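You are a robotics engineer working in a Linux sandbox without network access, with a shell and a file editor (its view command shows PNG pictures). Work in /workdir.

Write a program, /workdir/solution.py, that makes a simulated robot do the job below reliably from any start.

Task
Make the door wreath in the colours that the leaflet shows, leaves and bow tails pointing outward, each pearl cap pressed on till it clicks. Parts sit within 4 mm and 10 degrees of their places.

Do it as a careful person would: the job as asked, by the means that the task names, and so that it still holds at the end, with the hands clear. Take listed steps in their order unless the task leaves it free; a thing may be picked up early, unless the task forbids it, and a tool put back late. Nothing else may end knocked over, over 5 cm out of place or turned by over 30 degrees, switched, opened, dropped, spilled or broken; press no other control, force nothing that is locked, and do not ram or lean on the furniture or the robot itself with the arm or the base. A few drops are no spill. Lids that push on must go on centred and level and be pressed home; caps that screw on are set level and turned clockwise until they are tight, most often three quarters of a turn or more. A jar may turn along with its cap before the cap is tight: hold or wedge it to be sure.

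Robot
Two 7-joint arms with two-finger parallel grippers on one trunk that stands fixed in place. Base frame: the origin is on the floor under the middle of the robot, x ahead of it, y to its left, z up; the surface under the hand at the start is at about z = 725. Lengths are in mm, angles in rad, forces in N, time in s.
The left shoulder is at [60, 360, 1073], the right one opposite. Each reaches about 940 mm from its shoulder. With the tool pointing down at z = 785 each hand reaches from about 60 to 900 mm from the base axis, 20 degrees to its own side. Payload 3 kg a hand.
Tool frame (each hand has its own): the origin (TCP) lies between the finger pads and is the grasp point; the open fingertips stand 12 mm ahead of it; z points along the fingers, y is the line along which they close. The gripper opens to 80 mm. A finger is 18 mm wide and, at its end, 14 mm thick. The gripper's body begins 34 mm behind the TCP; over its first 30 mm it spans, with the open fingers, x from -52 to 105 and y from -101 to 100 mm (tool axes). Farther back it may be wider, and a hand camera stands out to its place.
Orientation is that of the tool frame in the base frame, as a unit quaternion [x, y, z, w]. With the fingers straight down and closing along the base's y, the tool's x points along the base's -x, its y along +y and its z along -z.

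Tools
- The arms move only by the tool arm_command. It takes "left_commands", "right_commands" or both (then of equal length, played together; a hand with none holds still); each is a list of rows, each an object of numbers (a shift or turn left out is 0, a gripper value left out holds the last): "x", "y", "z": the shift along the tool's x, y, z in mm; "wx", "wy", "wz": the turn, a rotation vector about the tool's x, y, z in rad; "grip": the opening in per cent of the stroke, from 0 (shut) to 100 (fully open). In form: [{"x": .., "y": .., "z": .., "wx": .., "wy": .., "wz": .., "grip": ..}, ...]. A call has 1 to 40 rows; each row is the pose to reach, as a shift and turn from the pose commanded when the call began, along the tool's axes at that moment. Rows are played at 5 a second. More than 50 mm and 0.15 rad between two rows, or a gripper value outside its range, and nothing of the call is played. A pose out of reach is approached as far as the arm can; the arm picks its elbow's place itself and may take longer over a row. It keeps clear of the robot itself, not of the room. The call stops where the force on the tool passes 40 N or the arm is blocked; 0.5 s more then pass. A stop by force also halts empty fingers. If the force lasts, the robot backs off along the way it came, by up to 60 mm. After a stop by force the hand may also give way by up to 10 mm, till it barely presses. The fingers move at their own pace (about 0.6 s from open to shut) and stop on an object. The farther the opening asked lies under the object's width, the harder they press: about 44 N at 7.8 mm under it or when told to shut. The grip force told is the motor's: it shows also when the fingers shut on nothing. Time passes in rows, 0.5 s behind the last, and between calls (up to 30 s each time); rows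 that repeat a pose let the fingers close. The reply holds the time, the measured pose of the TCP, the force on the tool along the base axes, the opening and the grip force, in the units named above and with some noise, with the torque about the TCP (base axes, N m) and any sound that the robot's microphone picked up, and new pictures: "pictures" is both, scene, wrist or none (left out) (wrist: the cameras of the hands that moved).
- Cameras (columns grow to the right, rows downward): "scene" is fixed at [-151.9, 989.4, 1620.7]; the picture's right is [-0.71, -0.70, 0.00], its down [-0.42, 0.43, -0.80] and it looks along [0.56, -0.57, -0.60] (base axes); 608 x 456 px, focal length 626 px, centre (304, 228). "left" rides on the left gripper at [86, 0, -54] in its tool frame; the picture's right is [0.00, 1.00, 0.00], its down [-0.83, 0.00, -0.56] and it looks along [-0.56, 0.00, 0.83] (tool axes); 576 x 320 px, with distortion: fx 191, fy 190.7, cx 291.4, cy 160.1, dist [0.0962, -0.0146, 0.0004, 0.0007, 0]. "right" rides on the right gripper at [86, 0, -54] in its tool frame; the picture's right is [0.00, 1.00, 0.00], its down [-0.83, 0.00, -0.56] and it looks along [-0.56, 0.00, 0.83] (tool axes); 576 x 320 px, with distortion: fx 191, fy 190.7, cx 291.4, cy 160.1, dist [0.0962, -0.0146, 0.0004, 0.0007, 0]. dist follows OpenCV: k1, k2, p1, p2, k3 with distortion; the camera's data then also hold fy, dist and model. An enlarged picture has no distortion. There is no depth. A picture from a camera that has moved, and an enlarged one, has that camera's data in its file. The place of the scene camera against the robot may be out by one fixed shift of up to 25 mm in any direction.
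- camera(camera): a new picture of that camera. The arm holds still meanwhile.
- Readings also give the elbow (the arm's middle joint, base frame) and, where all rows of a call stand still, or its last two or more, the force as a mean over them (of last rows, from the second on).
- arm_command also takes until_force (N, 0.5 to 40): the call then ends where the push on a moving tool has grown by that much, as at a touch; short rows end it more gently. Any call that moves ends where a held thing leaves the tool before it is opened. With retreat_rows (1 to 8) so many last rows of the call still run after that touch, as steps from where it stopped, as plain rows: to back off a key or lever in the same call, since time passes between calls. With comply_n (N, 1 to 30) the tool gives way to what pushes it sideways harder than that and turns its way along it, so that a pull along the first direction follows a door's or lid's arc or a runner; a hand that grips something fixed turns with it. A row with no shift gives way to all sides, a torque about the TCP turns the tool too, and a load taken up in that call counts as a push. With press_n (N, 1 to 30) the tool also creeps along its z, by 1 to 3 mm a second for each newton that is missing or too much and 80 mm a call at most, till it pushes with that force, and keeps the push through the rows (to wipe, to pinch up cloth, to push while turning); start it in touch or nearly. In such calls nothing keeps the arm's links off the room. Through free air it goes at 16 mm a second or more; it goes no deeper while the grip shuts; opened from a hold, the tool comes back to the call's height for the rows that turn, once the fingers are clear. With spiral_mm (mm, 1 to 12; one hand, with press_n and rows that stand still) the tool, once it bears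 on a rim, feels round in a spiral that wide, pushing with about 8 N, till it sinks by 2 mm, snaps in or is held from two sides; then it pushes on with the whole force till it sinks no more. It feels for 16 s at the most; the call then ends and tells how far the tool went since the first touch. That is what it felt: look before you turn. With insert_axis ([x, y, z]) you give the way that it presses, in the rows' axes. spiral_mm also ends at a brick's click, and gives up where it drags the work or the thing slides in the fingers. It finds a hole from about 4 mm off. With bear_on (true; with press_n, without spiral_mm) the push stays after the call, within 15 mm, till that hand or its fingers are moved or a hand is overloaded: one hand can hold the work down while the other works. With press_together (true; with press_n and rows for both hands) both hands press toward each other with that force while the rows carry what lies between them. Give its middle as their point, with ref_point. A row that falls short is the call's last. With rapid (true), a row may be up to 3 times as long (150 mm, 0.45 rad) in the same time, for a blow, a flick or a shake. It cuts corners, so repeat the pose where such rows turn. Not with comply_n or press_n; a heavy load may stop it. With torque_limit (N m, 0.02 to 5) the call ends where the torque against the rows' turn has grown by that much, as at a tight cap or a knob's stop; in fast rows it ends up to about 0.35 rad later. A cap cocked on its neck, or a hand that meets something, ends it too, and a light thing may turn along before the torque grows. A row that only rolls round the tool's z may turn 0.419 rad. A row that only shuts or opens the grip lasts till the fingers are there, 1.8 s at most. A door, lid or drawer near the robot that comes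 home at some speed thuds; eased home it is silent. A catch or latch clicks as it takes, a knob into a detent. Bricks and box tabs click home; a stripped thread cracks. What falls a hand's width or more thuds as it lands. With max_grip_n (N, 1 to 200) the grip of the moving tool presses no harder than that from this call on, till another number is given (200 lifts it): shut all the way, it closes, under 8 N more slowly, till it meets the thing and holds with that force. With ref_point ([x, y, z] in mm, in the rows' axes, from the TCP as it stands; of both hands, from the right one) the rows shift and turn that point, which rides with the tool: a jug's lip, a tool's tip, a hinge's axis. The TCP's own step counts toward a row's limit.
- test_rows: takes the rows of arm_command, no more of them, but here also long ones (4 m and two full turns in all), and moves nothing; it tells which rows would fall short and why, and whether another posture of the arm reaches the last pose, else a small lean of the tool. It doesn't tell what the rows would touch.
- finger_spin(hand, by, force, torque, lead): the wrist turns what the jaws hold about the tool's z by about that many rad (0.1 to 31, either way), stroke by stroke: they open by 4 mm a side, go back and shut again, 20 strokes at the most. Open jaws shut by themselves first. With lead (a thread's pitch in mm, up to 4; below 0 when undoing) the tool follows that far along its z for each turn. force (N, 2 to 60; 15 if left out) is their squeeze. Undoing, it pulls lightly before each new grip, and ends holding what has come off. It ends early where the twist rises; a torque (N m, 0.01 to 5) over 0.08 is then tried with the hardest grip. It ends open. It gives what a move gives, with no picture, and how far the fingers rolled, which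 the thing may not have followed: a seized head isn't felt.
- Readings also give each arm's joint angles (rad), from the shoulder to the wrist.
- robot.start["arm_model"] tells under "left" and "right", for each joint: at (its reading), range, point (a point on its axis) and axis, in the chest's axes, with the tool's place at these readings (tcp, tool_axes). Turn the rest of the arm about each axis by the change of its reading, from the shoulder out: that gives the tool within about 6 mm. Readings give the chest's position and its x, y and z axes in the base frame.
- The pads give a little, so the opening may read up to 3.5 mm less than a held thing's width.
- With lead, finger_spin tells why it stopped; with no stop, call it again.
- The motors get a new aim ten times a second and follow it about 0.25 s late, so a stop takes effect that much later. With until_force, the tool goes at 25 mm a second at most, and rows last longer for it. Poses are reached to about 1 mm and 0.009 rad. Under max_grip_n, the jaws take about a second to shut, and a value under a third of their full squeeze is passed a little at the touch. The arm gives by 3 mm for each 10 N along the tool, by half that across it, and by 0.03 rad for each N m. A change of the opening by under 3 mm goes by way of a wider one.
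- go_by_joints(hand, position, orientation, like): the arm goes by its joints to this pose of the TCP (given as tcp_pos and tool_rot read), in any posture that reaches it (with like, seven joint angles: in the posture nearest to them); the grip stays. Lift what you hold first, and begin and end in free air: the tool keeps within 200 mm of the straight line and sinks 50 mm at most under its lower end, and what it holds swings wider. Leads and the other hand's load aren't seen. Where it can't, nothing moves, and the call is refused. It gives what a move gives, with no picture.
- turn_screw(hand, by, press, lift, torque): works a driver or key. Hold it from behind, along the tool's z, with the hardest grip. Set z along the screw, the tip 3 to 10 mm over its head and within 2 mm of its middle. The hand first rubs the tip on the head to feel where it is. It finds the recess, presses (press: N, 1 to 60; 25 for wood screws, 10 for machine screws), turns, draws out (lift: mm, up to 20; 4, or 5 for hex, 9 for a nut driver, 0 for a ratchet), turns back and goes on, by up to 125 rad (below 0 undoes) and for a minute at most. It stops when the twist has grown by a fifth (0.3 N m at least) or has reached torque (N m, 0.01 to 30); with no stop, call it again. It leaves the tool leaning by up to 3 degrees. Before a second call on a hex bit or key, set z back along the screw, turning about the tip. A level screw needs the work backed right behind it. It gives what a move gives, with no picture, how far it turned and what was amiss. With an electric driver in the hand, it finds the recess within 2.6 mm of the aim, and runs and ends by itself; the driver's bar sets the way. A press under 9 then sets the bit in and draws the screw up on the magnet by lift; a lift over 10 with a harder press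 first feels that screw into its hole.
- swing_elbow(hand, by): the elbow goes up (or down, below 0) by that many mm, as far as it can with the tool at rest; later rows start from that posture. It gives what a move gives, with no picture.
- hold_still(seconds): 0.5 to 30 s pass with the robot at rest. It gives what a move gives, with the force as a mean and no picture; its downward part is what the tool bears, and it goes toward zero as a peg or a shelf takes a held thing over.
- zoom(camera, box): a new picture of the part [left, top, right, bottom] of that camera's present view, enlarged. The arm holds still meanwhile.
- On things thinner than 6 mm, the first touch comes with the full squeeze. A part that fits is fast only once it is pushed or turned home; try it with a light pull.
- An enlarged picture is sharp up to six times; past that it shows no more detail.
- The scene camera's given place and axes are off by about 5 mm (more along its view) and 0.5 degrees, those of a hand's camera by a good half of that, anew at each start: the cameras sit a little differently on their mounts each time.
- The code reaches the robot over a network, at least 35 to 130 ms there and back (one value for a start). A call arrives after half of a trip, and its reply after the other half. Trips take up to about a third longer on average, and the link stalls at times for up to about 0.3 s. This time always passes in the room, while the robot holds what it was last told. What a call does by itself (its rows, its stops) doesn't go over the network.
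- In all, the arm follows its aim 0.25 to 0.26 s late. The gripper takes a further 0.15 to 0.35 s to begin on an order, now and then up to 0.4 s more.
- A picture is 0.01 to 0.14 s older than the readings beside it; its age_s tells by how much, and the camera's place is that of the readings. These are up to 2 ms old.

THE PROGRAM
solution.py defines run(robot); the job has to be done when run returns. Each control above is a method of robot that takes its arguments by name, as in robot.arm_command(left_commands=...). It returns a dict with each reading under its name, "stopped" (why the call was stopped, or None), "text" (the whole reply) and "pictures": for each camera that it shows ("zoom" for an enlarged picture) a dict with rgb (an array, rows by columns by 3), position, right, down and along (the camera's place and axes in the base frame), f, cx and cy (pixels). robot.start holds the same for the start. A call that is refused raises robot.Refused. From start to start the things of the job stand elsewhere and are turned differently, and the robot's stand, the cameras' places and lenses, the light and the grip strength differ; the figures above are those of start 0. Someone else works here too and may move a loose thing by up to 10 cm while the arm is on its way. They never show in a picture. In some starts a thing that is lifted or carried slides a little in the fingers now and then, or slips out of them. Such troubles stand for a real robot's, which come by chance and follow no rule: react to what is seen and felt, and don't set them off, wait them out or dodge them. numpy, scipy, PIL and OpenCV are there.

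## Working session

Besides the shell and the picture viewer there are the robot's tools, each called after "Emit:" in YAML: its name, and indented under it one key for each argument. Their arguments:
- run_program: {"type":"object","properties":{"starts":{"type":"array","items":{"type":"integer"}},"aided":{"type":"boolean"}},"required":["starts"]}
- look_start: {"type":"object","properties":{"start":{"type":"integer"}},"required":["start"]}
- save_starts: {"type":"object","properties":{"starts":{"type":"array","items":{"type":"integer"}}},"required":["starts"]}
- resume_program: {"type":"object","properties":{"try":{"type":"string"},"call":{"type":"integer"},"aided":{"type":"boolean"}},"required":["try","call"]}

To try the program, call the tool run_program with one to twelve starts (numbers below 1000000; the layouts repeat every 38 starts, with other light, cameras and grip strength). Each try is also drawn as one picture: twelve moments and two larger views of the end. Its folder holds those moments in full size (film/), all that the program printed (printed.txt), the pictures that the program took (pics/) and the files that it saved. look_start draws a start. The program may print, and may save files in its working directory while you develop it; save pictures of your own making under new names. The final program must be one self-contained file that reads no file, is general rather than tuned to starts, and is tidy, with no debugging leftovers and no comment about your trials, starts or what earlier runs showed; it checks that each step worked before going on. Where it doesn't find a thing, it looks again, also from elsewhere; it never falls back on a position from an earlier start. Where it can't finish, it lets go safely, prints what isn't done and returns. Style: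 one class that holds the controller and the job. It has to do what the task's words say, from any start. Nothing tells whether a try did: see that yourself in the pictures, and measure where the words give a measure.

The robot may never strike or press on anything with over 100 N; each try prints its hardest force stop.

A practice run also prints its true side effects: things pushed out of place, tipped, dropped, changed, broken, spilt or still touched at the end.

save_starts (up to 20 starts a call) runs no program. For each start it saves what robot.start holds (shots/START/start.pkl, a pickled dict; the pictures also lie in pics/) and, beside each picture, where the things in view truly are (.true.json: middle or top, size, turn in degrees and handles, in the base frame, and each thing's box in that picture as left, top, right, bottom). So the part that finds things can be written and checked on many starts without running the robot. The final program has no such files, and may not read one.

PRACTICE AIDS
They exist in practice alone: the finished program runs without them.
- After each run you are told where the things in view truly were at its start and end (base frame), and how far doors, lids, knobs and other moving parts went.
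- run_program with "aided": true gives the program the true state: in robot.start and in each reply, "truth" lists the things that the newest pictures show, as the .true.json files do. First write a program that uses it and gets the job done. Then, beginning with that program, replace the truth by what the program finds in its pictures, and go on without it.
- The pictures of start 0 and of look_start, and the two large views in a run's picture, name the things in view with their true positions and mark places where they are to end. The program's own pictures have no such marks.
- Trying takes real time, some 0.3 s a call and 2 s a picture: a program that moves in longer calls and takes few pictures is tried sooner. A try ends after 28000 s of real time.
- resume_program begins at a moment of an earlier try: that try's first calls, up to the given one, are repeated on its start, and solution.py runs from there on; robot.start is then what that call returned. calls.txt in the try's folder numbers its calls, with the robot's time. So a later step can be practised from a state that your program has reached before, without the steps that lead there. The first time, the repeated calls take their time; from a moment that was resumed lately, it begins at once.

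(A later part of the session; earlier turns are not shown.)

```bash
cd /workdir; cat dev/src/a_head* dev/src/a_init* dev/src/b_motion*
```

```text
"""Assembles the door wreath that the leaflet shows.

The hand cameras survey the table and are calibrated on the ring. Each part is then located by
fitting its outline in close-up pictures, gripped, measured again in the hand, set into its place
under a force limit and checked. A part that no hand can take straight to its place is first put
down the right way up where both hands reach it.

Lengths are in mm, angles in degrees unless said otherwise, and poses are 4 x 4 matrices.
"""
from contextlib import suppress
from functools import cache
from types import SimpleNamespace as Record

import cv2
import numpy as np
from scipy import ndimage
from scipy.spatial import ConvexHull, cKDTree
from scipy.spatial.transform import Rotation

HANDS = {"left": 1, "right": -1}
TABLE = 725.0
BOARD = 8.0
CELL = 2.0
PLAY = 12.0
STANDOFF = 45.0
HOVER = 35.0
WRIST = 207.0
PATIENCE = 12
MAP_X = np.arange(220.0, 1180.0, CELL)
MAP_Y = np.arange(-760.0, 960.0, CELL)


def shift(x=0.0, y=0.0, z=0.0):
    """The pose for a shift; arrays give a stack of poses."""
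    steps = np.stack(np.broadcast_arrays(x, y, z), -1)
    pose = np.tile(np.eye(4), steps.shape[:-1] + (1, 1))
    pose[..., :3, 3] = steps
    return pose


def turn(axes, *degrees):
    """The pose for some turns about named axes; arrays give a stack of poses."""
    angles = np.stack(np.broadcast_arrays(*degrees), -1)
    pose = np.tile(np.eye(4), (angles.size // len(axes), 1, 1))
    pose[:, :3, :3] = Rotation.from_euler(axes, angles.reshape(-1, len(axes)), degrees=True).as_matrix()
    return pose.reshape(angles.shape[:-1] + (4, 4))


def twist(step):
    """The pose for a shift and a rotation vector (rad)."""
    pose = shift(*step[:3])
    pose[:3, :3] = Rotation.from_rotvec(step[3:]).as_matrix()
    return pose


def offset(start, end):
    """The shift and rotation vector (rad) from one pose to another, in the axes of the first."""
    step = np.linalg.inv(start) @ end
    return np.r_[step[:3, 3], Rotation.from_matrix(step[:3, :3]).as_rotvec()]


def place(pose, points):
    """Carries points by a pose or by a stack of poses."""
    return points @ np.swapaxes(pose[..., :3, :3], -1, -2) + pose[..., None, :3, 3]


def tilt(pose):
    """The angle between a pose's z and the vertical."""
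    return np.degrees(np.arccos(np.minimum(np.abs(pose[..., 2, 2]), 1.0)))


def grid(*ranges):
    """All combinations of some values, one to a row."""
    return np.stack(np.meshgrid(*ranges), -1).reshape(-1, len(ranges)).astype(float)


def block(width, depth, bottom, top):
    """The corners of a box round the z axis."""
    return grid([-width / 2, width / 2], [-depth / 2, depth / 2], [bottom, top])


def rounded(points, radius):
    """The convex body that surrounds the points at a distance."""
    ways = grid([-1, 0, 1], [-1, 0, 1], [-1, 0, 1])
    ways = ways / np.maximum(np.linalg.norm(ways, axis=1, keepdims=True), 1.0)
    cloud = (points[:, None] + radius * ways).reshape(-1, 3)
    return cloud[ConvexHull(cloud).vertices]


def lathe(*profile, sides=20):
    """Points on circles round the z axis, each given as (radius, height)."""
    angles = np.arange(sides) * 2 * np.pi / sides
    return np.array([(r * np.cos(a), r * np.sin(a), z) for r, z in profile for a in angles])


def blade(length, stations, widths, thickness, cup=0.0, bend=0.0):
    """A leaf or petal along y: a pad with round edges."""
    points = []
    for station, width in zip(stations, widths):
        inset = thickness / 2
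        along = min(station * length, length - inset)
        sag = cup * width ** 2 / 64 + bend * station ** 2
        points += [(side * max(width - inset, 0.1), along, sag) for side in (-1, 1)]
    return rounded(np.array(points), thickness / 2)


def tab(width, depth):
    """The chamfered tab under a part that goes into a socket."""
    return np.r_[block(width, depth, -9.6, 1), block(width - 2.6, depth - 2.6, -12, -11)]


def filled(pieces, step=2.0):
    """Points all over and inside some convex pieces."""
    points = list(pieces)
    for piece in pieces:
        cloud = grid(*[np.arange(low + 0.3, high, step) for low, high in zip(piece.min(0), piece.max(0))])
        faces = ConvexHull(piece).equations
        points.append(cloud[(cloud @ faces[:, :3].T + faces[:, 3]).max(1) < 0])
    return np.concatenate(points)


def spread_out(points, count):
    """Some of the points, as far from each other as can be."""
    chosen = [0]
    while len(chosen) < count:
        chosen.append(np.linalg.norm(points[:, None] - points[chosen], axis=2).min(1).argmax())
    return points[chosen]


def shape(pieces, middle, hollow=(), marks=(), **figures):
    """A part: convex pieces with z up and y outward as it sits on the wreath, and the figures for handling it.

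    marks: other outlines on it. rests: poses that it can be put down in, best first. seat: its height on the wreath.
    droop: how far it sags there. entry: how far over its seat it meets its socket or peg.
    sides: how many turns about z leave it the same. force: the grip. sway: how far it may turn in the fingers,
    about the tool's x and y.
    """
    solid = spread_out(np.concatenate(pieces), 60)
    corners = np.concatenate([solid, *hollow])
    pieces = pieces + list(hollow)
    points = filled(pieces)
    return Record(pieces=pieces, corners=corners, solid=np.arange(len(corners)) < len(solid), points=points,
                  tree=cKDTree(points), middle=np.array(middle, float), marks=list(marks),
                  radius=np.linalg.norm(corners - middle, axis=1).max(), **figures)


def grasps(form, azimuths, width, height, sideways, depths, slack=2.0):
    """Tool poses in a part's frame that grip it across its faces at some height and touch it nowhere else.

    Depths (best first) tell how far the fingertips reach past that height; slack is what may stand out of the faces.
    """
    pitches = np.r_[-180:-80:10, -80:80:5, 80:180:10]
    azimuth, pitch, side, rank = grid(azimuths, pitches, sideways, range(len(depths))).T
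    poses = shift(z=height) @ turn("ZY", azimuth, pitch) @ DOWN @ shift(side, 0, np.take(depths, rank.astype(int)) - 12)
    points = filled(form.pieces, min(slack + 1, 2))
    wide = {way: points[np.abs(points @ turn("z", way)[:3, 1]) > width / 2 + slack] for way in azimuths}
    seen = (place(np.linalg.inv(pose), wide[way]) for pose, way in zip(poses, azimuth))
    free = np.array([not ((np.abs(rest[:, 0]) < 10.2) & (rest[:, 2] < 13.2)).any() for rest in seen])
    costs = (side / 6) ** 2 + 0.15 * rank ** 2
    return Record(poses=poses[free], widths=np.full(free.sum(), width), costs=costs[free], height=height)


def leaf_shape():
    leaf = blade(38.1, (0, 0.15, 0.35, 0.55, 0.75, 0.9, 1), (2.7, 6.1, 8.4, 8.5, 6.9, 4.6, 2.2), 5.4)
    blades = [place(shift(2 * side, 5, 2.5) @ turn("ZX", -19.6 * side, 5.7), leaf) for side in (-1, 1)]
    form = shape([rounded(block(8.2, 8.1, 3, 15.2), 3), tab(10.2, 6.2)] + blades, (0, 13, 5),
                 rests=turn("x", [-22.6, -15, -8, 0]), seat=25.4, droop=7, entry=12.0, sides=1, force=40,
                 sway=(1, 6))
    form.grasps = grasps(form, range(0, 360, 90), 14.2, 9.1, (-11, -9, -6, -3, 0, 3, 6, 9, 11), (5.5, 3, 0.5), 0.1)
    return form


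def bow_shape():
    tail = [(-0.8, 7), (8.8, 7), (24.3, 39.9), (11.9, 46.1)]
    loop = [(9, 0.5), (22, 11.3), (25.6, 13.4), (28.7, 11.3), (30.1, 7.8), (30.9, 2.5)]
    tails = [np.array([(side * x, y, z) for x, y in tail for z in (0.9, 1.7)]) for side in (-1, 1)]
    loops = [np.array([(side * x, k * y, z) for x, y in loop for k in (-1, 1) for z in (0.7, 13)]) for side in (-1, 1)]
    form = shape([rounded(block(12.6, 10.7, 2.6, 15.0), 2.6), tab(14, 8)] + tails, (0, 6, 5), loops,
                 rests=turn("x", [0]), seat=25.8, droop=3, entry=12.0, sides=1, force=40, sway=(1, 6))
    form.grasps = grasps(form, (0, 180), 15.9, 8.8, range(-6, 7, 3), (4, 1.5, -1))
    return form


def blossom_shape():
    petal = blade(21.6, (0, 0.25, 0.45, 0.62, 0.78, 0.92, 1), (2.9, 8, 9.7, 9, 7.3, 4.3, 2), 4.7, -2.4, -3.3)
    petals = [place(turn("z", 60 * k) @ shift(0, 10, 1.1) @ turn("x", 45.7), petal) for k in range(6)]
    form = shape([lathe((11.4, 0), (11.4, 9.9))] + [np.maximum(points, [-99, -99, 0]) for points in petals], (0, 0, 8),
                 rests=turn("x", [0]), seat=13.8, droop=0, entry=17.7, sides=6, force=20, sway=(4, 6))
    form.grasps = grasps(form, range(30, 390, 60), 51.5, 14, [0], (9, 6))
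    return form


def pearl_shape():
    profile = (7.5, 0), (8.5, 2), (9.3, 4.5), (9.3, 7), (8.9, 10), (8.1, 13), (6.8, 15), (4.9, 16.6), (2, 18)
    marks = [(lathe((7.5, 0)), "face"), (lathe((4.1, -0.2)), "hole")]
    form = shape([lathe(*profile, sides=24)], (0, 0, 8), marks=marks,
                 rests=turn("y", [0, -10, -20, -80]), seat=24.9, droop=0, entry=6.6, sides=6, force=40, sway=(1, 0))
    form.grasps = grasps(form, range(0, 360, 30), 18.4, 7.5, (-4, 0, 4), (1.5, 4.5, -2))
    return form


def gripper_shape():
    """Points on the shut gripper, the way each goes as it opens, and how far each has to stay over things."""
    tip = np.r_[grid(np.linspace(-9, 9, 5), np.linspace(0, 14.5, 4), [11.6]),
                grid([-9, 9], np.linspace(0, 16, 4), [6, 0, -8]), grid([-10.5, 0, 10.5], [19, 27], [-22])]
    body = np.r_[grid([-21, 0, 21], np.linspace(-100, 100, 17), [-34]),
                 grid([-23, 23], np.linspace(-100, 100, 11), [-60, -95]),
                 grid([-30, -41, -52], [-20, -7, 7, 20], [-41]), grid([-52], [-20, 0, 20], [-60, -80]),
                 [(x, y, z) for x, z in ((90, -46), (100, -57), (110, -69), (72, -58), (92, -84), (50, -78))
                  for y in (-14, 0, 14)],
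                 lathe((48, -107), (55, -170), sides=10), grid([-20, 20], [-90], [-107, -135])]
    counts = len(tip), len(tip), len(body)
    return Record(points=np.r_[tip, tip * [1, -1, 1], body], margins=np.repeat([1.0, 1.0, 6.0], counts),
                  travel=np.repeat([[0, 0.5, 0], [0, -0.5, 0], [0, 0, 0]], counts, 0))


def finger_pieces(opening):
    """The convex pieces of the gripper that its camera sees."""
    half = opening / 2
    pad = grid([-9.5, 9.5], [half - 0.5, half + 16.5], [-7, 12])
    stem = np.r_[grid([-9.5, 9.5], [half + 2, half + 17], [-7]), grid([-11, 11], [half + 4, half + 28], [-23, -34])]
    return [pad, stem, pad * [1, -1, 1], stem * [1, -1, 1], block(44, 200, -45, -34)]


def fitting(step):
    """The pose on the ring of a socket or peg, counted from the bow's socket, with y outward."""
    return turn("z", step * 360 / 14) @ shift(0, 100, 0)


def holder(kind, step):
    """The socket or the length of peg that takes a part, as (convex piece, colour) in the ring's frame."""
    piece, colour = HOLDERS[kind]
    return place(fitting(step), piece), colour


def moved(pose, bodies):
    """Carries coloured pieces by a pose."""
    return [(place(pose, piece), colour) for piece, colour in bodies]


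def loose_part(colour, point, cloud, likeness):
    """A part that seems to lie at a point; its pose is known only once it has been looked at closely."""
    return Record(colour=colour, form=FORMS[colour], point=point, cloud=cloud, likeness=likeness, pose=None, moves=0)


DOWN = turn("y", 180)
MOUNT = shift(86.3, 0, -54.4) @ turn("YZ", -34.22, 90)
GRIPPER = gripper_shape()
GROUND = np.stack(np.meshgrid(MAP_X, MAP_Y, [TABLE], indexing="ij"), -1)[:, :, 0]
LEAFLET = Record(width=420.0, length=310.0, lean=30.0, depth=166.0)
HANGER = place(shift(0, -132), block(34, 30, 0, 14))
SOCKETS = (1, -1, 3, -3, 5, -5)
PEGS = (2, -2, 4, -4, 6, -6)
HANGER_STEP = 7
HUES = {"green": (95, 175, 0.28), "purple": (243, 305, 0.2), "pink": (315, 347.5, 0.26), "red": (348, 364, 0.36),
        "yellow": (32, 60, 0.72), "wood": (18, 50, 0.28)}
KINDS = {"green": "leaf", "red": "bow", "white": "pearl", "pink": "blossom", "yellow": "blossom", "purple": "blossom"}
LOOKS = [*KINDS, "face", "hole"]
REVERSAL = {"white": 0.5, "face": 1.0, "hole": 1.0}
HOLDERS = {"leaf": (block(16.3, 12.5, 14, 25.3), "green"), "bow": (block(21, 15, 14, 25.5), "red"),
           "blossom": (lathe((4.1, 14), (4.1, 24.5), (3.6, 25), sides=12), "white"),
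           "pearl": (lathe((3, 24), (3, 30.7), (2.2, 31.5), sides=12), "white")}
STEPS = {"leaf": SOCKETS, "blossom": PEGS, "pearl": PEGS, "bow": (0,)}
BARE_RING = [holder(kind, step) for kind in STEPS for step in STEPS[kind]]
FITTINGS = filled([piece for piece, _ in BARE_RING] + [HANGER])
SHAPES = {"leaf": leaf_shape(), "bow": bow_shape(), "blossom": blossom_shape(), "pearl": pearl_shape()}
FORMS = {colour: SHAPES[kind] for colour, kind in KINDS.items()}
LEANS = [(pitch, 0) for pitch in (0, -25, -55, 25, 90, -110, -165, 145)]
LEANS += [(pitch, side * roll) for pitch, roll in ((-15, 35), (20, 60), (20, 90), (0, 135)) for side in (-1, 1)]


class WreathMaker:
    """The robot's controller and the job."""

    def __init__(self, robot):
        self.robot = robot
        self.readings = dict(robot.start)
        self.snapped = False
        self.aims = {hand: self.tool(hand) for hand in HANDS}
        self.parked = dict.fromkeys(HANDS, False)
        self.held = None
        self.mount_errors = {hand: np.zeros(6) for hand in HANDS}
        self.white_balance = {}
        self.surveys, self.overviews, self.layers = 0, [], {}
        self.ring = self.leaflet = self.wall = None
        self.drawn = np.zeros(3)
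        self.map_is_fresh = self.calibrated = self.ring_measured = self.checked = False
        self.loose, self.places, self.setbacks = [], [], []
        self.tabletop = np.zeros(GROUND.shape[:2], bool)
        self.boards = self.surroundings = self.heights = np.maximum(self.backdrop_heights(0), TABLE + 110)

    # ---- moving the arms ----

    def call(self, name, **arguments):
        """Calls a control, keeps its readings and reacts to what it heard or felt."""
        reply = getattr(self.robot, name)(**arguments)
        self.readings.update(reply)
        sounds = " ".join(line for line in reply["text"].splitlines() if line.startswith("heard"))
        self.snapped = (self.snapped or "snap" in sounds) and "pop" not in sounds
        if "pop" in sounds:
            self.doubt_pearls()
        if self.held and (self.opening(self.held.hand) < self.held.width / 2 or "left the tool" in reply["text"]):
            self.lose_hold()
        return reply

    def lose_hold(self):
        """Gives up a part that has slipped; if the fingers still have it by some edge, it is kept to be put back."""
        held, self.held, self.map_is_fresh = self.held, None, False
        self.aims[held.hand] = self.tool(held.hand)
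        self.call("hold_still", seconds=1.0)
        if self.opening(held.hand) > 1.5:
            held.width = self.opening(held.hand)
            self.held = held
        else:
            self.set_opening(held.hand, held.width)
        self.slide(held.hand, shift(z=STANDOFF) @ self.aims[held.hand], step=8)
        raise RuntimeError("it slipped in the fingers")

    def tool(self, hand):
< truncated lines 320-359 >
...  return np.zeros((0, 7)), np.zeros(0)
        low, high = np.transpose(self.robot.start["arm_model"][hand]["range"]) + [[0.08], [-0.08]]
        low[3] = 0.52
        if seed is None:
            wrist = poses[:, :3, 3] - WRIST * poses[:, :3, 2] - self.shoulder(hand)
            heading = np.arctan2(wrist[:, 1], wrist[:, 0])
            azimuth = np.arctan2(-poses[:, 0, 1] - poses[:, 1, 0], poses[:, 1, 1] - poses[:, 0, 0])
            middle = (low[6] + high[6]) / 2
            joints = np.tile([0, 0.4, 0, 2, 0, 0.9, 0], (len(poses), 1))
            joints[:, 0] = -HANDS[hand] * heading
            joints[:, 6] = (HANDS[hand] * (azimuth - heading) - middle + np.pi) % (2 * np.pi) - np.pi + middle
        else:
            joints = np.broadcast_to(seed, (len(poses), 7))
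        for iteration in range(36):
            joints = np.clip(joints, low, high)
            reached, axes, points = self.arm_frames(hand, joints)
            spin = Rotation.from_matrix(poses[:, :3, :3] @ reached[:, :3, :3].transpose(0, 2, 1)).as_rotvec()
            error = np.c_[(poses - reached)[:, :3, 3] / 300, spin]
            miss = np.linalg.norm(error, axis=1)
            if miss.max() < 1e-4 and (seed is not None or iteration > 12):
                break
            jacobian = np.concatenate([np.cross(axes, reached[:, None, :3, 3] - points) / 300, axes], 2)
            damping = (0.2 * miss ** 2 + 1e-4)[:, None, None] * np.eye(6)
            inverse = jacobian @ np.linalg.inv(jacobian.transpose(0, 2, 1) @ jacobian + damping)
            relief = np.maximum(low + 0.4 - joints, 0) - np.maximum(joints - high + 0.4, 0)
            relief[:, 2:4] = joints[:, 2:4] * [-0.3, 0]
            relief *= iteration < 20 and seed is None
            error -= np.einsum("nji,nj->ni", jacobian, relief)
            step = np.einsum("nij,nj->ni", inverse, error) + relief
            joints = joints + step / np.maximum(1, np.abs(step).max(1, keepdims=True) / 0.4)
        room = np.minimum(joints - low, high - joints)
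        strain = 4 * (np.maximum(0.45 - room, 0) ** 2).sum(1) + 0.2 * joints[:, 2] ** 2 + 0.05 * joints[:, 4] ** 2
        return joints, np.where((miss < 1e-3) & (self.arm_room(reached, axes, points) > 8), strain, np.inf)

    def arm_room(self, poses, axes, points):
        """How far elbow, forearm and wrist stay from the walls, the leaflet and the things on the table."""
        ends = [points[:, joint] + side * 60 * axes[:, joint] for joint in (3, 5) for side in (-1, 1)]
        balls = np.stack(ends + [points[:, 2], poses[:, :3, 3] - WRIST * poses[:, :3, 2]], 1)
        room = [balls[..., 2] - TABLE - 22, -place(np.linalg.inv(self.wall_pose()), balls)[..., 0]]
        if self.leaflet is not None:
            room.append(LEAFLET.depth - place(np.linalg.inv(self.leaflet), balls)[..., 0])
            seen = place(np.linalg.inv(self.leaflet @ turn("y", LEAFLET.lean)), balls)
            beyond = [-seen[..., 0], np.abs(seen[..., 1]) - LEAFLET.width / 2, seen[..., 2] - LEAFLET.length]
            room.append(np.linalg.norm(np.maximum(beyond, 0), axis=0))
        return np.min(room, (0, 2)) - 65

    def wall_pose(self):
        """The wall at the table's right end, with x into it; until it is found, the nearest that it could be."""
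        return shift(0, -500) @ turn("z", -90) if self.wall is None else self.wall

    @staticmethod
    def cells(points):
        """The index of points in the maps of the table."""
        rows = np.clip(np.rint((points[..., 0] - MAP_X[0]) / CELL), 0, len(MAP_X) - 1)
        columns = np.clip(np.rint((points[..., 1] - MAP_Y[0]) / CELL), 0, len(MAP_Y) - 1)
        return rows.astype(int), columns.astype(int)

    def clearance(self, poses, openings, heights):
        """How far the gripper stays over a height map, for a stack of tool poses."""
        points = place(poses, GRIPPER.points + np.multiply.outer(openings, GRIPPER.travel))
        return (points[..., 2] - heights[self.cells(points)] - GRIPPER.margins).min(-1)

    def holds(self, hand):
        return self.held is not None and self.held.hand == hand

    def room_at(self, hand, joints):
        """For a stack of postures: where the tool is, the room round the gripper and its load, and round the arm."""
        poses, axes, points = self.arm_frames(hand, joints)
        room = self.clearance(poses, self.opening(hand), self.heights)
        if self.holds(hand):
            load = place(poses @ self.held.pose, self.held.part.form.corners)
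            room = np.minimum(room, (load[..., 2] - self.heights[self.cells(load)]).min(1))
        return Record(spots=poses[:, :3, 3], gripper=room, arm=self.arm_room(poses, axes, points))

    def leg_risk(self, hand, start, end, ends):
        """How much a joint move eats into the margins round things; these shrink toward the ends of a whole way.

        In a wide turn with the elbow folded, the arm may sink by 50 mm to get round itself.
        """
        change = np.abs(end - start).max()
        steps = np.linspace(0, 1, int(change / 0.025) + 8)[:, None]
        room = self.room_at(hand, start + steps * (end - start))
        away = np.linalg.norm(room.spots[:, None] - ends.spots, axis=2)
        needed = np.minimum(ends.gripper - 1 + 0.15 * away, 15).min(1)
        bulge = np.linalg.norm(room.spots - room.spots[0] - steps * (room.spots[-1] - room.spots[0]), axis=1).max()
        sinking = change > 1.5 and max(start[3], end[3]) > 2.6 and room.gripper.min() < 50
        return max((needed - room.gripper).max(), 2 * (min(*ends.arm, 8) - 4 - room.arm.min()), (bulge - 140) / 10,
                   float(sinking))

    def ways_out(self, hand, joints):
        """A few postures that are higher up and more in the open than a given one."""
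        pose = self.arm_frames(hand, joints[None])[0][0]
        inward = (self.shoulder(hand) + [450, 0, 0] - pose[:3, 3])[:2]
        span = max(np.linalg.norm(inward), 1.0)
        raised = [shift(*(inward * far / span), high) @ pose
                  for far, high in ((span / 4, 25), (15, 70), (90, 70), (40, 160))]
        return list(self.solve_arm(hand, np.array(raised + [pose @ shift(z=-70)]), joints)[0])

    def swing(self, hand, pose, joints):
        """One joint move; a short one that is refused is made along a straight line instead."""
        try:
            stopped = self.call("go_by_joints", hand=hand, position=pose[:3, 3].tolist(), like=joints.tolist(),
                                orientation=Rotation.from_matrix(pose[:3, :3]).as_quat().tolist())["stopped"]
        except self.robot.Refused:
            if np.abs(joints - self.joints(hand)).max() > 0.5:
                raise
            self.slide(hand, pose, step=10, until_force=10)
            stopped = np.linalg.norm(offset(self.tool(hand), pose)[:3]) > 4 and "it fell short"
        self.aims[hand] = self.tool(hand) if stopped else pose
        if stopped:
            raise RuntimeError(f"the {hand} arm was stopped: {stopped}")

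    def route(self, hand, end, detour=False):
        """The postures to pass on the simplest clear way to another, or on the least tight one; and its risk."""
        start = self.joints(hand)
        middle = np.r_[(start[0] + end[0]) / 2, 0, 0, 2.3, 0, 0.85, (start[6] + end[6]) / 2]
        stations = [start, end, middle] + self.ways_out(hand, start) + self.ways_out(hand, end)
        ends = self.room_at(hand, np.array([start, end]))
        risk = cache(lambda a, b: self.leg_risk(hand, stations[a], stations[b], ends))
        ways = [[0, *out, *via, *back, 1] for via in ([], [2])[detour:]
                for out in ([], [3], [4], [5], [6], [7]) for back in ([], [8], [9], [10], [11], [12])]
        best = np.inf, []
        for way in sorted(ways, key=len):
            if all(risk(*leg) < best[0] for leg in zip(way, way[1:])):
                best = max(risk(*leg) for leg in zip(way, way[1:])), way
            if best[0] == 0:
                break
        return [stations[index] for index in best[1][1:-1]], best[0]

    def travel(self, hand, pose, joints=None, alone=True):
        """Takes the tool to a pose by a clear way, the other arm being parked first."""
        for other in HANDS:
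            if alone and other != hand and not self.parked[other]:
                self.park(other)
        self.parked[hand] = False
        joints = self.solve_arm(hand, pose[None], joints)[0][0]
        for detour in (False, True):
            stations, risk = self.route(hand, joints, detour)
            if risk > 6:
                raise RuntimeError(f"no clear way for the {hand} arm")
            try:
                for posture in stations:
                    self.swing(hand, self.arm_frames(hand, posture[None])[0][0], posture)
                return self.swing(hand, pose, joints)
            except self.robot.Refused:
                if detour:
                    raise

    def park(self, hand):
        """Takes a hand up and to its own side."""
        self.travel(hand, shift(390, 80 + 400 * HANDS[hand], 1170) @ DOWN, alone=False)
        self.parked[hand] = True

    def slide(self, hand, pose, step=5.0, ease=1, **options):
        """Moves the tool along a short straight line, slowing down if eased; tells how far from the end it stopped."""
        way = offset(self.aims[hand], pose)
        count = int(np.clip(np.ceil(ease * max(np.linalg.norm(way[:3]) / step, np.linalg.norm(way[3:]) / 0.1)), 1, 38))
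        shares = 1 - np.maximum(1 - np.arange(1, count + 3) / count, 0) ** ease
        rows = [dict(zip(("x", "y", "z", "wx", "wy", "wz"), (way * share).tolist())) for share in shares]
        stopped = self.call("arm_command", **{hand + "_commands": rows}, **options)["stopped"]
        self.aims[hand] = self.tool(hand) if stopped else pose
        return np.linalg.norm(offset(self.aims[hand], pose)[:3])

    def push(self, hand, force, **options):
        """Presses straight down with a force, then takes the load off."""
        down = (-self.tool(hand)[2, :3]).tolist()
        self.call("arm_command", **{hand + "_commands": [{}] * 10}, press_n=force, insert_axis=down, **options)
        self.aims[hand] = self.tool(hand)
        self.settle()
        load = np.array(self.readings[hand + "_contact_force"])
        if load[2] > 3:
            self.slide(hand, shift(*(load * [0.15, 0.15, 0.43])) @ self.aims[hand])
        self.aims[hand] = self.tool(hand)

    def set_opening(self, hand, opening, **options):
        """Moves the fingers; tells why they were stopped, if they were."""
        rows = [{"grip": float(np.clip(opening / 0.8, 0, 100))}] * 3
        return self.call("arm_command", **{hand + "_commands": rows}, **options)["stopped"]

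    # ---- pictures ----

    def camera_pose(self, view):
        return view.mount @ twist(self.mount_errors[view.hand])

    def project(self, view, points):
        """Pixels and camera coordinates of points."""
        seen = place(np.linalg.inv(self.camera_pose(view)), points)
        flat = seen[..., :2] / np.maximum(seen[..., 2:], 1.0)
        if view.lens is not None:
            squared = np.minimum((flat ** 2).sum(-1, keepdims=True), 4.0)
            flat = flat * (1 + view.lens[0] * squared + view.lens[1] * squared ** 2)
        return flat * view.focus + view.centre, seen

    def make_view(self, hand, picture):
        """A picture with its lens, its camera's place on the hand, and what the fingers hide in it."""
        tool = self.tool(hand)
        mount = tool @ MOUNT
        mount[:3, :3] = Rotation.from_matrix(np.transpose([picture[k] for k in ("right", "down", "along")])).as_matrix()
        mount[:3, 3] = tool[:3, 3] + mount[:3, :3] @ MOUNT[:3, :3].T @ MOUNT[:3, 3]
        view = Record(hand=hand, rgb=np.asarray(picture["rgb"])[..., :3], mount=mount, tool=tool, scores={},
                      opening=self.opening(hand), lens=picture.get("dist"),
                      focus=np.array([picture["f"], picture.get("fy", picture["f"])]),
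                      centre=np.array([picture["cx"], picture["cy"]]) - 0.5)
        view.hidden = self.cover(view, self.held_bodies() if self.holds(hand) else [])
        return view

    def settle(self):
        self.call("hold_still", seconds=0.5)

    def wide_view(self, hand):
        self.settle()
        return self.make_view(hand, self.call("camera", camera=hand)["pictures"][hand])

    def close_view(self, hand, point, radius):
        """An enlarged picture of what lies within a radius of a point."""
        self.settle()
        wide = self.make_view(hand, self.robot.start["pictures"][hand])
        wide.mount = self.tool(hand) @ MOUNT
        size = np.array(wide.rgb.shape[1::-1], float)
        centre, seen = self.project(wide, point[None])
        stretch = np.linalg.norm(seen) / seen[0, 2] ** 2
        half = size / 2 * np.clip(radius * wide.focus[0] * stretch / (size[1] / 2), 1 / 6, 1)
        centre = np.clip(centre[0], half, size - half)
        reply = self.call("zoom", camera=hand, box=np.r_[centre - half, centre + half].tolist())
        return self.make_view(hand, reply["pictures"]["zoom"])

    def viewpoints(self, hand, point, distances):
        """Reachable, clear tool poses from which the camera sees a point past the fingers."""
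        eye = MOUNT[:3, 3]
        lean, roll, angle, distance = grid((-20, 0, 15, 30), range(0, 360, 30), np.radians([8, 24, 40]), distances).T
        poses = shift(*point) @ turn("ZYZ", self.bearing(hand, point), -lean, roll) @ DOWN
        poses = poses @ shift(distance * np.sin(angle), 0, -distance * np.cos(angle)) @ shift(*-eye)
        poses = poses[self.clearance(poses, 80, self.heights) > 20]
        joints, strain = self.solve_arm(hand, poses)
        rays = point - place(poses, eye[None])[:, 0]
        good = strain < 1.0
        return Record(poses=poses[good], joints=joints[good], strain=strain[good],
                      rays=rays[good] / np.linalg.norm(rays[good], axis=1, keepdims=True))

    def look(self, hand, point, radius, distances, earlier=(), along=(0, 0, -1)):
        """A close view of a point, taken along a direction but unlike some earlier views and not into the light."""
        spots = self.viewpoints(hand, point, distances)
        costs = spots.strain + 0.1 * np.abs(spots.joints - self.joints(hand)).max(1) + spots.poses[:, 2, 3] / 500
        costs += np.maximum(-spots.rays[:, 1], 0) - 2 * spots.rays @ along
        for view in earlier:
            costs += 8 * np.maximum(spots.rays @ view.ray - 0.72, 0) + 0.2 * spots.poses[:, :3, 0] @ view.tool[:3, 0]
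        for index in np.argsort(costs)[:8]:
            if self.route(hand, spots.joints[index])[1] == 0:
                with suppress(self.robot.Refused):
                    self.travel(hand, spots.poses[index], spots.joints[index])
                    view = self.close_view(hand, point, radius)
                    view.ray = spots.rays[index]
                    return view
        raise RuntimeError(f"the {hand} camera can't get a view of {point.round()}")
```

```bash
cd /workdir; sed -n 25,72p dev/src/b_motion.py; cat dev/src/d_plan.py
```

```text
        self.slide(held.hand, shift(z=STANDOFF) @ self.aims[held.hand], step=8)
        raise RuntimeError("it slipped in the fingers")

    def tool(self, hand):
        pose = shift(*self.readings[hand + "_tcp_pos"])
        pose[:3, :3] = Rotation.from_quat(self.readings[hand + "_tool_rot"]).as_matrix()
        return pose

    def joints(self, hand):
        return np.array(self.readings[hand + "_joint angles"], float)

    def opening(self, hand):
        return self.readings[hand + "_grip_width"]

    def shoulder(self, hand):
        return np.add(self.robot.start["chest position"], self.robot.start["arm_model"][hand]["point"][0])

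    def bearing(self, hand, point):
        """The direction, seen from above, in which a point lies from a shoulder."""
        outward = point - self.shoulder(hand)
        return np.degrees(np.arctan2(outward[1], outward[0]))

    def arm_frames(self, hand, joints):
        """The tool poses, joint axes and joint points for a stack of joint angles."""
        model = self.robot.start["arm_model"][hand]
        rotation = np.tile(np.eye(3), (len(joints), 1, 1))
        origin = np.tile(np.array(self.robot.start["chest position"], float), (len(joints), 1))
        axes, points = [], []
        for axis, point, angle in zip(model["axis"], model["point"], (joints - model["at"]).T):
            axis = axis / np.linalg.norm(axis)
            cross, angle = np.cross(np.eye(3), axis), angle[:, None, None]
            axes.append(rotation @ axis)
            points.append(rotation @ point + origin)
            rotation = rotation @ (np.eye(3) + np.sin(angle) * cross + (1 - np.cos(angle)) * (cross @ cross))
            origin = points[-1] - rotation @ point
        poses = np.tile(np.eye(4), (len(joints), 1, 1))
        poses[:, :3, :3] = rotation @ np.transpose(model["tool_axes"])
        poses[:, :3, 3] = rotation @ model["tcp"] + origin
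        return poses, np.stack(axes, 1), np.stack(points, 1)

    def solve_arm(self, hand, poses, seed=None):
        """Joint angles for a stack of tool poses, and the strain of each posture (infinite if out of reach)."""
        if not len(poses):
            return np.zeros((0, 7)), np.zeros(0)
        low, high = np.transpose(self.robot.start["arm_model"][hand]["range"]) + [[0.08], [-0.08]]
        low[3] = 0.52
        if seed is None:
            wrist = poses[:, :3, 3] - WRIST * poses[:, :3, 2] - self.shoulder(hand)
    # ---- planning ----

    def seated_clouds(self):
        """The points of each part that sits on the wreath."""
        return [place(self.ring @ spot.pose, FORMS[spot.colour].points)
                for spot in self.places if spot.pose is not None]

    def map_heights(self, without=None, boards_up_to=np.inf):
        """The height map of everything on the table but for one loose part."""
        heights = np.maximum(self.surroundings, np.minimum(self.boards, boards_up_to))
        heights[self.gaps_to_ring(GROUND) < 1] = TABLE + 14
        clouds = [place(self.ring, FITTINGS)] + [part.cloud for part in self.loose if part is not without]
        cloud = np.concatenate(clouds + self.seated_clouds())
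        np.maximum.at(heights, self.cells(cloud), cloud[:, 2])
        return ndimage.maximum_filter(heights, 3)

    def update_heights(self):
        """Renews the map by which the arms travel; it leaves room for a part that isn't known."""
        self.heights = np.maximum(self.map_heights(), TABLE + 25)

    def working_room(self, tools, widths, heights):
        """The clearance of the gripper as it comes in along its z and shuts, or opens and leaves."""
        room = self.clearance(tools, widths, heights)
        for back in (0, 10, 25):
            room = np.minimum(room, self.clearance(tools @ shift(z=-back), widths + PLAY, heights))
        return room

    def postures(self, hand, tools, costs, most=700):
        """Of some tool poses, the cheapest that a hand reaches: their indices, joint angles and costs with strain."""
        wrists = np.linalg.norm(tools[:, :3, 3] - WRIST * tools[:, :3, 2] - self.shoulder(hand), axis=1)
        index = np.flatnonzero(wrists < 825)
        index = index[np.argsort(costs[index] + np.maximum(wrists[index] - 740, 0) / 40)[:most]]
        joints, strain = self.solve_arm(hand, tools[index])
        reached = np.isfinite(strain)
        return index[reached], joints[reached], (costs[index] + strain)[reached]

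    def setbacks_of(self, part):
        """The failed attempts at a part of this colour at this spot."""
        return [setback for setback in self.setbacks
                if setback.colour == part.colour and np.linalg.norm((setback.point - part.point)[:2]) < 20]

    def reach_for(self, tools):
        """The hand, tool pose and joint angles by which shut fingers best get to one of some poses."""
        tools = tools[self.clearance(tools @ shift(z=-10), 0, self.map_heights()) > 0]
        ways = [(cost, hand, tools[index], joints) for hand in HANDS
                for index, joints, cost in zip(*self.postures(hand, tools, tilt(tools) / 20))]
        if not ways:
            raise RuntimeError("no hand gets there")
        return min(ways, key=lambda way: way[0])[1:]

    def plan_picks(self, part, hand, options, heights):
        """The grasps by which a hand can take a part from where it lies.

        The boards are mapped only roughly, so a grasp that seems to touch them is merely a worse one.
        """
        index = np.flatnonzero((part.pose @ options.poses)[:, 2, 2] < -0.45)
        tools = part.pose @ options.poses[index]
        clear = self.working_room(tools, options.widths[index], self.map_heights(part, part.cloud[:, 2].min())) > 0
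        index, tools = index[clear], tools[clear]
        room = self.working_room(tools, options.widths[index], heights)
        costs = options.costs[index] + (tilt(tools) / 45) ** 2
        costs += np.exp(-room.clip(0) / 1.5) + 2 * np.sqrt(-room.clip(max=0))
        for failed in (setback.tool for setback in self.setbacks_of(part)):
            costs += 4 * np.abs(tools[:, :3, 1] @ failed[:3, 1]) ** 8 * (tools[:, :3, 2] @ failed[:3, 2]).clip(0) ** 8
        chosen, joints, costs = self.postures(hand, tools, costs)
        joints, strain = self.solve_arm(hand, tools[chosen] @ shift(z=-STANDOFF), joints)
        reached = np.isfinite(strain)
        index = index[chosen[reached]]
        return Record(hand=hand, grasps=options.poses[index], widths=options.widths[index],
                      joints=joints[reached], costs=costs[reached])

    def rough_grasps(self, part, hand, spin):
        """Grasps that only serve to fetch a part: from the arm's side, across whatever comes between the pads.

        With a spin about the tool's z, one finger is lower than the other.
        """
        swerve, lean, flip, back, lift = grid(range(-60, 61, 10), (10, 22, 30, 37, 45), (0, 180),
                                              range(-15, min(int(part.form.radius), 30), 5), (2, 6, 11)).T
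        lift += np.sin(np.radians(lean)) * (9 + 16 * np.sin(np.radians(abs(spin))))
        heading = self.bearing(hand, part.point) + swerve
        tools = shift(*part.point[:2], part.cloud[:, 2].min()) @ turn("z", heading) @ shift(-back, 0, lift)
        tools = tools @ turn("y", -lean) @ DOWN @ turn("z", flip + spin) @ shift(z=-12)
        pinches = [self.pinch(chunk, part.cloud) for chunk in np.array_split(tools, 20)]
        contacts, counts = (np.concatenate(values) for values in zip(*pinches))
        middles, spans = contacts.mean(1), contacts[:, 1] - contacts[:, 0]
        skew = np.hypot(spans[:, 0], spans[:, 2]) / np.maximum(spans[:, 1], 1)
        at_edge = np.maximum(np.abs(contacts[..., [0, 2]] - [0, 3]) - 6, 0).sum((1, 2))
        costs = 2 + 8 * skew ** 2 + at_edge / 3 + np.abs(back) / 20
        good = (counts > 40) & (spans[:, 1] > 8) & (spans[:, 1] < 64) & (skew < 0.5) & (at_edge < 9)
        good &= contacts[..., 2].max(1) < 9.5
        poses = np.linalg.inv(part.pose) @ tools[good] @ shift(y=middles[good, 1])
        return Record(poses=poses, widths=spans[good, 1] + 2, costs=costs[good])

    @staticmethod
    def pinch(tools, cloud):
        """Where the two pads would meet a cloud of points, in the tool frame, and how many points lie between them."""
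        seen = place(np.linalg.inv(tools), cloud)
        between = (np.abs(seen[..., 0]) < 9.5) & (seen[..., 2] < 12)
        weights = np.stack([np.exp(side * seen[..., 1]) * between + 1e-40 for side in (-1, 1)], 1)
        return weights / weights.sum(2, keepdims=True) @ seen, between.sum(1)

    @staticmethod
    def levelled_grasps(part):
        """Those of a part's own grasps that would close at a slant, set level; they serve to roll it over."""
        options = part.form.grasps
        closing = (part.pose @ options.poses)[:, :3, 1]
        heading, slant = np.degrees([np.arctan2(closing[:, 1], closing[:, 0]), np.arcsin(closing[:, 2].clip(-1, 1))])
        pivots = shift(*(part.pose @ shift(z=options.height))[:3, 3]) @ turn("z", heading)
        tools = pivots @ turn("y", slant) @ np.linalg.inv(pivots) @ part.pose @ options.poses
        kept = (np.abs(slant) > 5) & (np.abs(slant) < 28)
        return Record(poses=np.linalg.inv(part.pose) @ tools[kept], widths=options.widths[kept] + 2,
                      costs=options.costs[kept] / 2 + 1)

    def best_plan(self, picks, index, targets, costs, heights, slack):
        """The cheapest of some pairs of a pick and a pose to take the part to, or None."""
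        tools = targets @ picks.grasps[index]
        kept = np.argsort(costs)[:4000]
        room = self.working_room(tools[kept], picks.widths[index[kept]], heights) + slack
        kept, room = kept[room > 0], room[room > 0]
        chosen, joints, costs = self.postures(picks.hand, tools[kept], costs[kept] + np.exp(-room / 1.5))
        if not len(chosen):
            return None
        costs += 0.05 * np.abs(joints - picks.joints[index[kept[chosen]]]).max(1)
        best = kept[chosen[costs.argmin()]]
        return Record(hand=picks.hand, grasp=picks.grasps[index[best]], width=picks.widths[index[best]],
                      pick_joints=picks.joints[index[best]], joints=joints[costs.argmin()], target=targets[best],
                      cost=costs.min(), place=None)

    def plan_seating(self, part, picks, places, heights):
        """The best way to take a part straight to one of some places on the wreath, or None."""
        turns = turn("z", np.arange(part.form.sides) * 360 / part.form.sides)
        seats = np.concatenate([self.ring @ spot.seat @ turns for spot in places])
        index, seat = grid(np.flatnonzero(tilt(picks.grasps) < 31), range(len(seats))).T.astype(int)
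        costs = picks.costs[index] + (tilt(picks.grasps[index]) / 20) ** 2
        plan = self.best_plan(picks, index, seats[seat], costs, heights, 1.2)
        if plan is not None:
            plan.place = min(places, key=lambda spot: np.linalg.norm((self.ring @ spot.seat - plan.target)[:3, 3]))
        return plan

    def free_spots(self, heights):
        """A few places on the bare table with room round them, handy for both arms."""
        room = ndimage.distance_transform_edt((heights < TABLE + 1) & self.tabletop) * CELL
        reach = np.max([np.linalg.norm((GROUND - self.shoulder(hand))[..., :2], axis=-1) for hand in HANDS], 0)
        costs = np.maximum(np.abs(reach - 570) - 20, 0) / 100 + np.maximum(75 - room, 0) / 12
        costs += np.maximum(450 - GROUND[..., 0], 0) / 60
        spots = []
        for _ in range(3):
            spots.append(GROUND[np.unravel_index(costs.argmin(), costs.shape)])
            costs[np.linalg.norm(GROUND - spots[-1], axis=-1) < 50] = np.inf
        return np.array(spots)

    def plan_relay(self, part, picks, heights):
        """The best way to put a part down on a free spot, as nearly the right way up as it will rest, or None.

        Letting it go in a pose that it won't keep is a last resort.
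        """
        index, lean, base = grid(range(len(picks.costs)), range(-130, 131, 5), (0, -1)).T.astype(int)
        rests = np.r_[part.form.rests, [shift(*-part.pose[:3, 3]) @ part.pose]]
        tools = rests[base] @ picks.grasps[index] @ turn("y", lean)
        index, tools = index[tools[:, 2, 2] < -0.35], tools[tools[:, 2, 2] < -0.35]
        lying = tools @ np.linalg.inv(picks.grasps)[index]
        apart, amiss = (np.degrees(np.arccos(np.clip(poses[:, 2, :3] @ rests[:, 2, :3].T, -1, 1)))
                        for poses in (lying, rests))
        worth = np.maximum(amiss[0] - 25, 0) / 6
        worth += (worth > worth[-1] - 3) * 3 * part.moves + (np.arange(len(rests)) == len(rests) - 1)
        costs = np.minimum((worth + (apart / 4) ** 2).min(1), 8 + apart[:, 0] / 6)
        costs += picks.costs[index] + (tilt(tools) / 45) ** 2
        kept = np.argsort(costs)[:4000]
        index, tools, lying, costs = index[kept], tools[kept], lying[kept], costs[kept]
        lowest = place(lying, part.form.corners)[..., 2].min(1)
        gap = np.maximum(1 + lowest - self.clearance(tools, 40, np.zeros(heights.shape)), 0)
        lying = shift(z=TABLE + gap - lowest) @ lying
        costs += gap / 3 + (place(lying, part.form.middle[None])[:, 0, 2] - TABLE) / 4
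        kept = np.flatnonzero(gap < 6)
        kept = kept[np.argsort(costs[kept])[:30]]
        if not len(kept):
            return None
        spots = self.free_spots(heights)
        option, spot, yaw = grid(kept, range(len(spots)), range(0, 360, 30)).T.astype(int)
        targets = turn("z", yaw) @ lying[option]
        targets = shift(*(spots[spot] - place(targets, part.form.middle[None])[:, 0])[:, :2].T) @ targets
        return self.best_plan(picks, index[option], targets, costs[option] + 0.2 * spot, heights, 0.0)

    def plan(self, part, places):
        """How to move a part: straight to the wreath if that can be done, else to a better spot."""
        heights = self.map_heights(part)
        picks = [self.plan_picks(part, hand, part.form.grasps, heights) for hand in HANDS]
        plans = [self.plan_seating(part, options, places, heights)
                 for options in picks if places and len(options.costs)]
        if not any(plan and plan.cost < 5 + 3 * part.moves for plan in plans):
            picks += [self.plan_picks(part, hand, self.levelled_grasps(part), heights) for hand in HANDS]
            for spins in ([0], [-20, 20], [-40, 40]):
                picks += [self.plan_picks(part, hand, self.rough_grasps(part, hand, spin), heights)
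                          for hand in HANDS for spin in spins]
                plans += [self.plan_relay(part, options, heights) for options in picks if len(options.costs)]
                picks = []
                if any(plans):
                    break
        return min(filter(None, plans), key=lambda plan: plan.cost, default=None)
```

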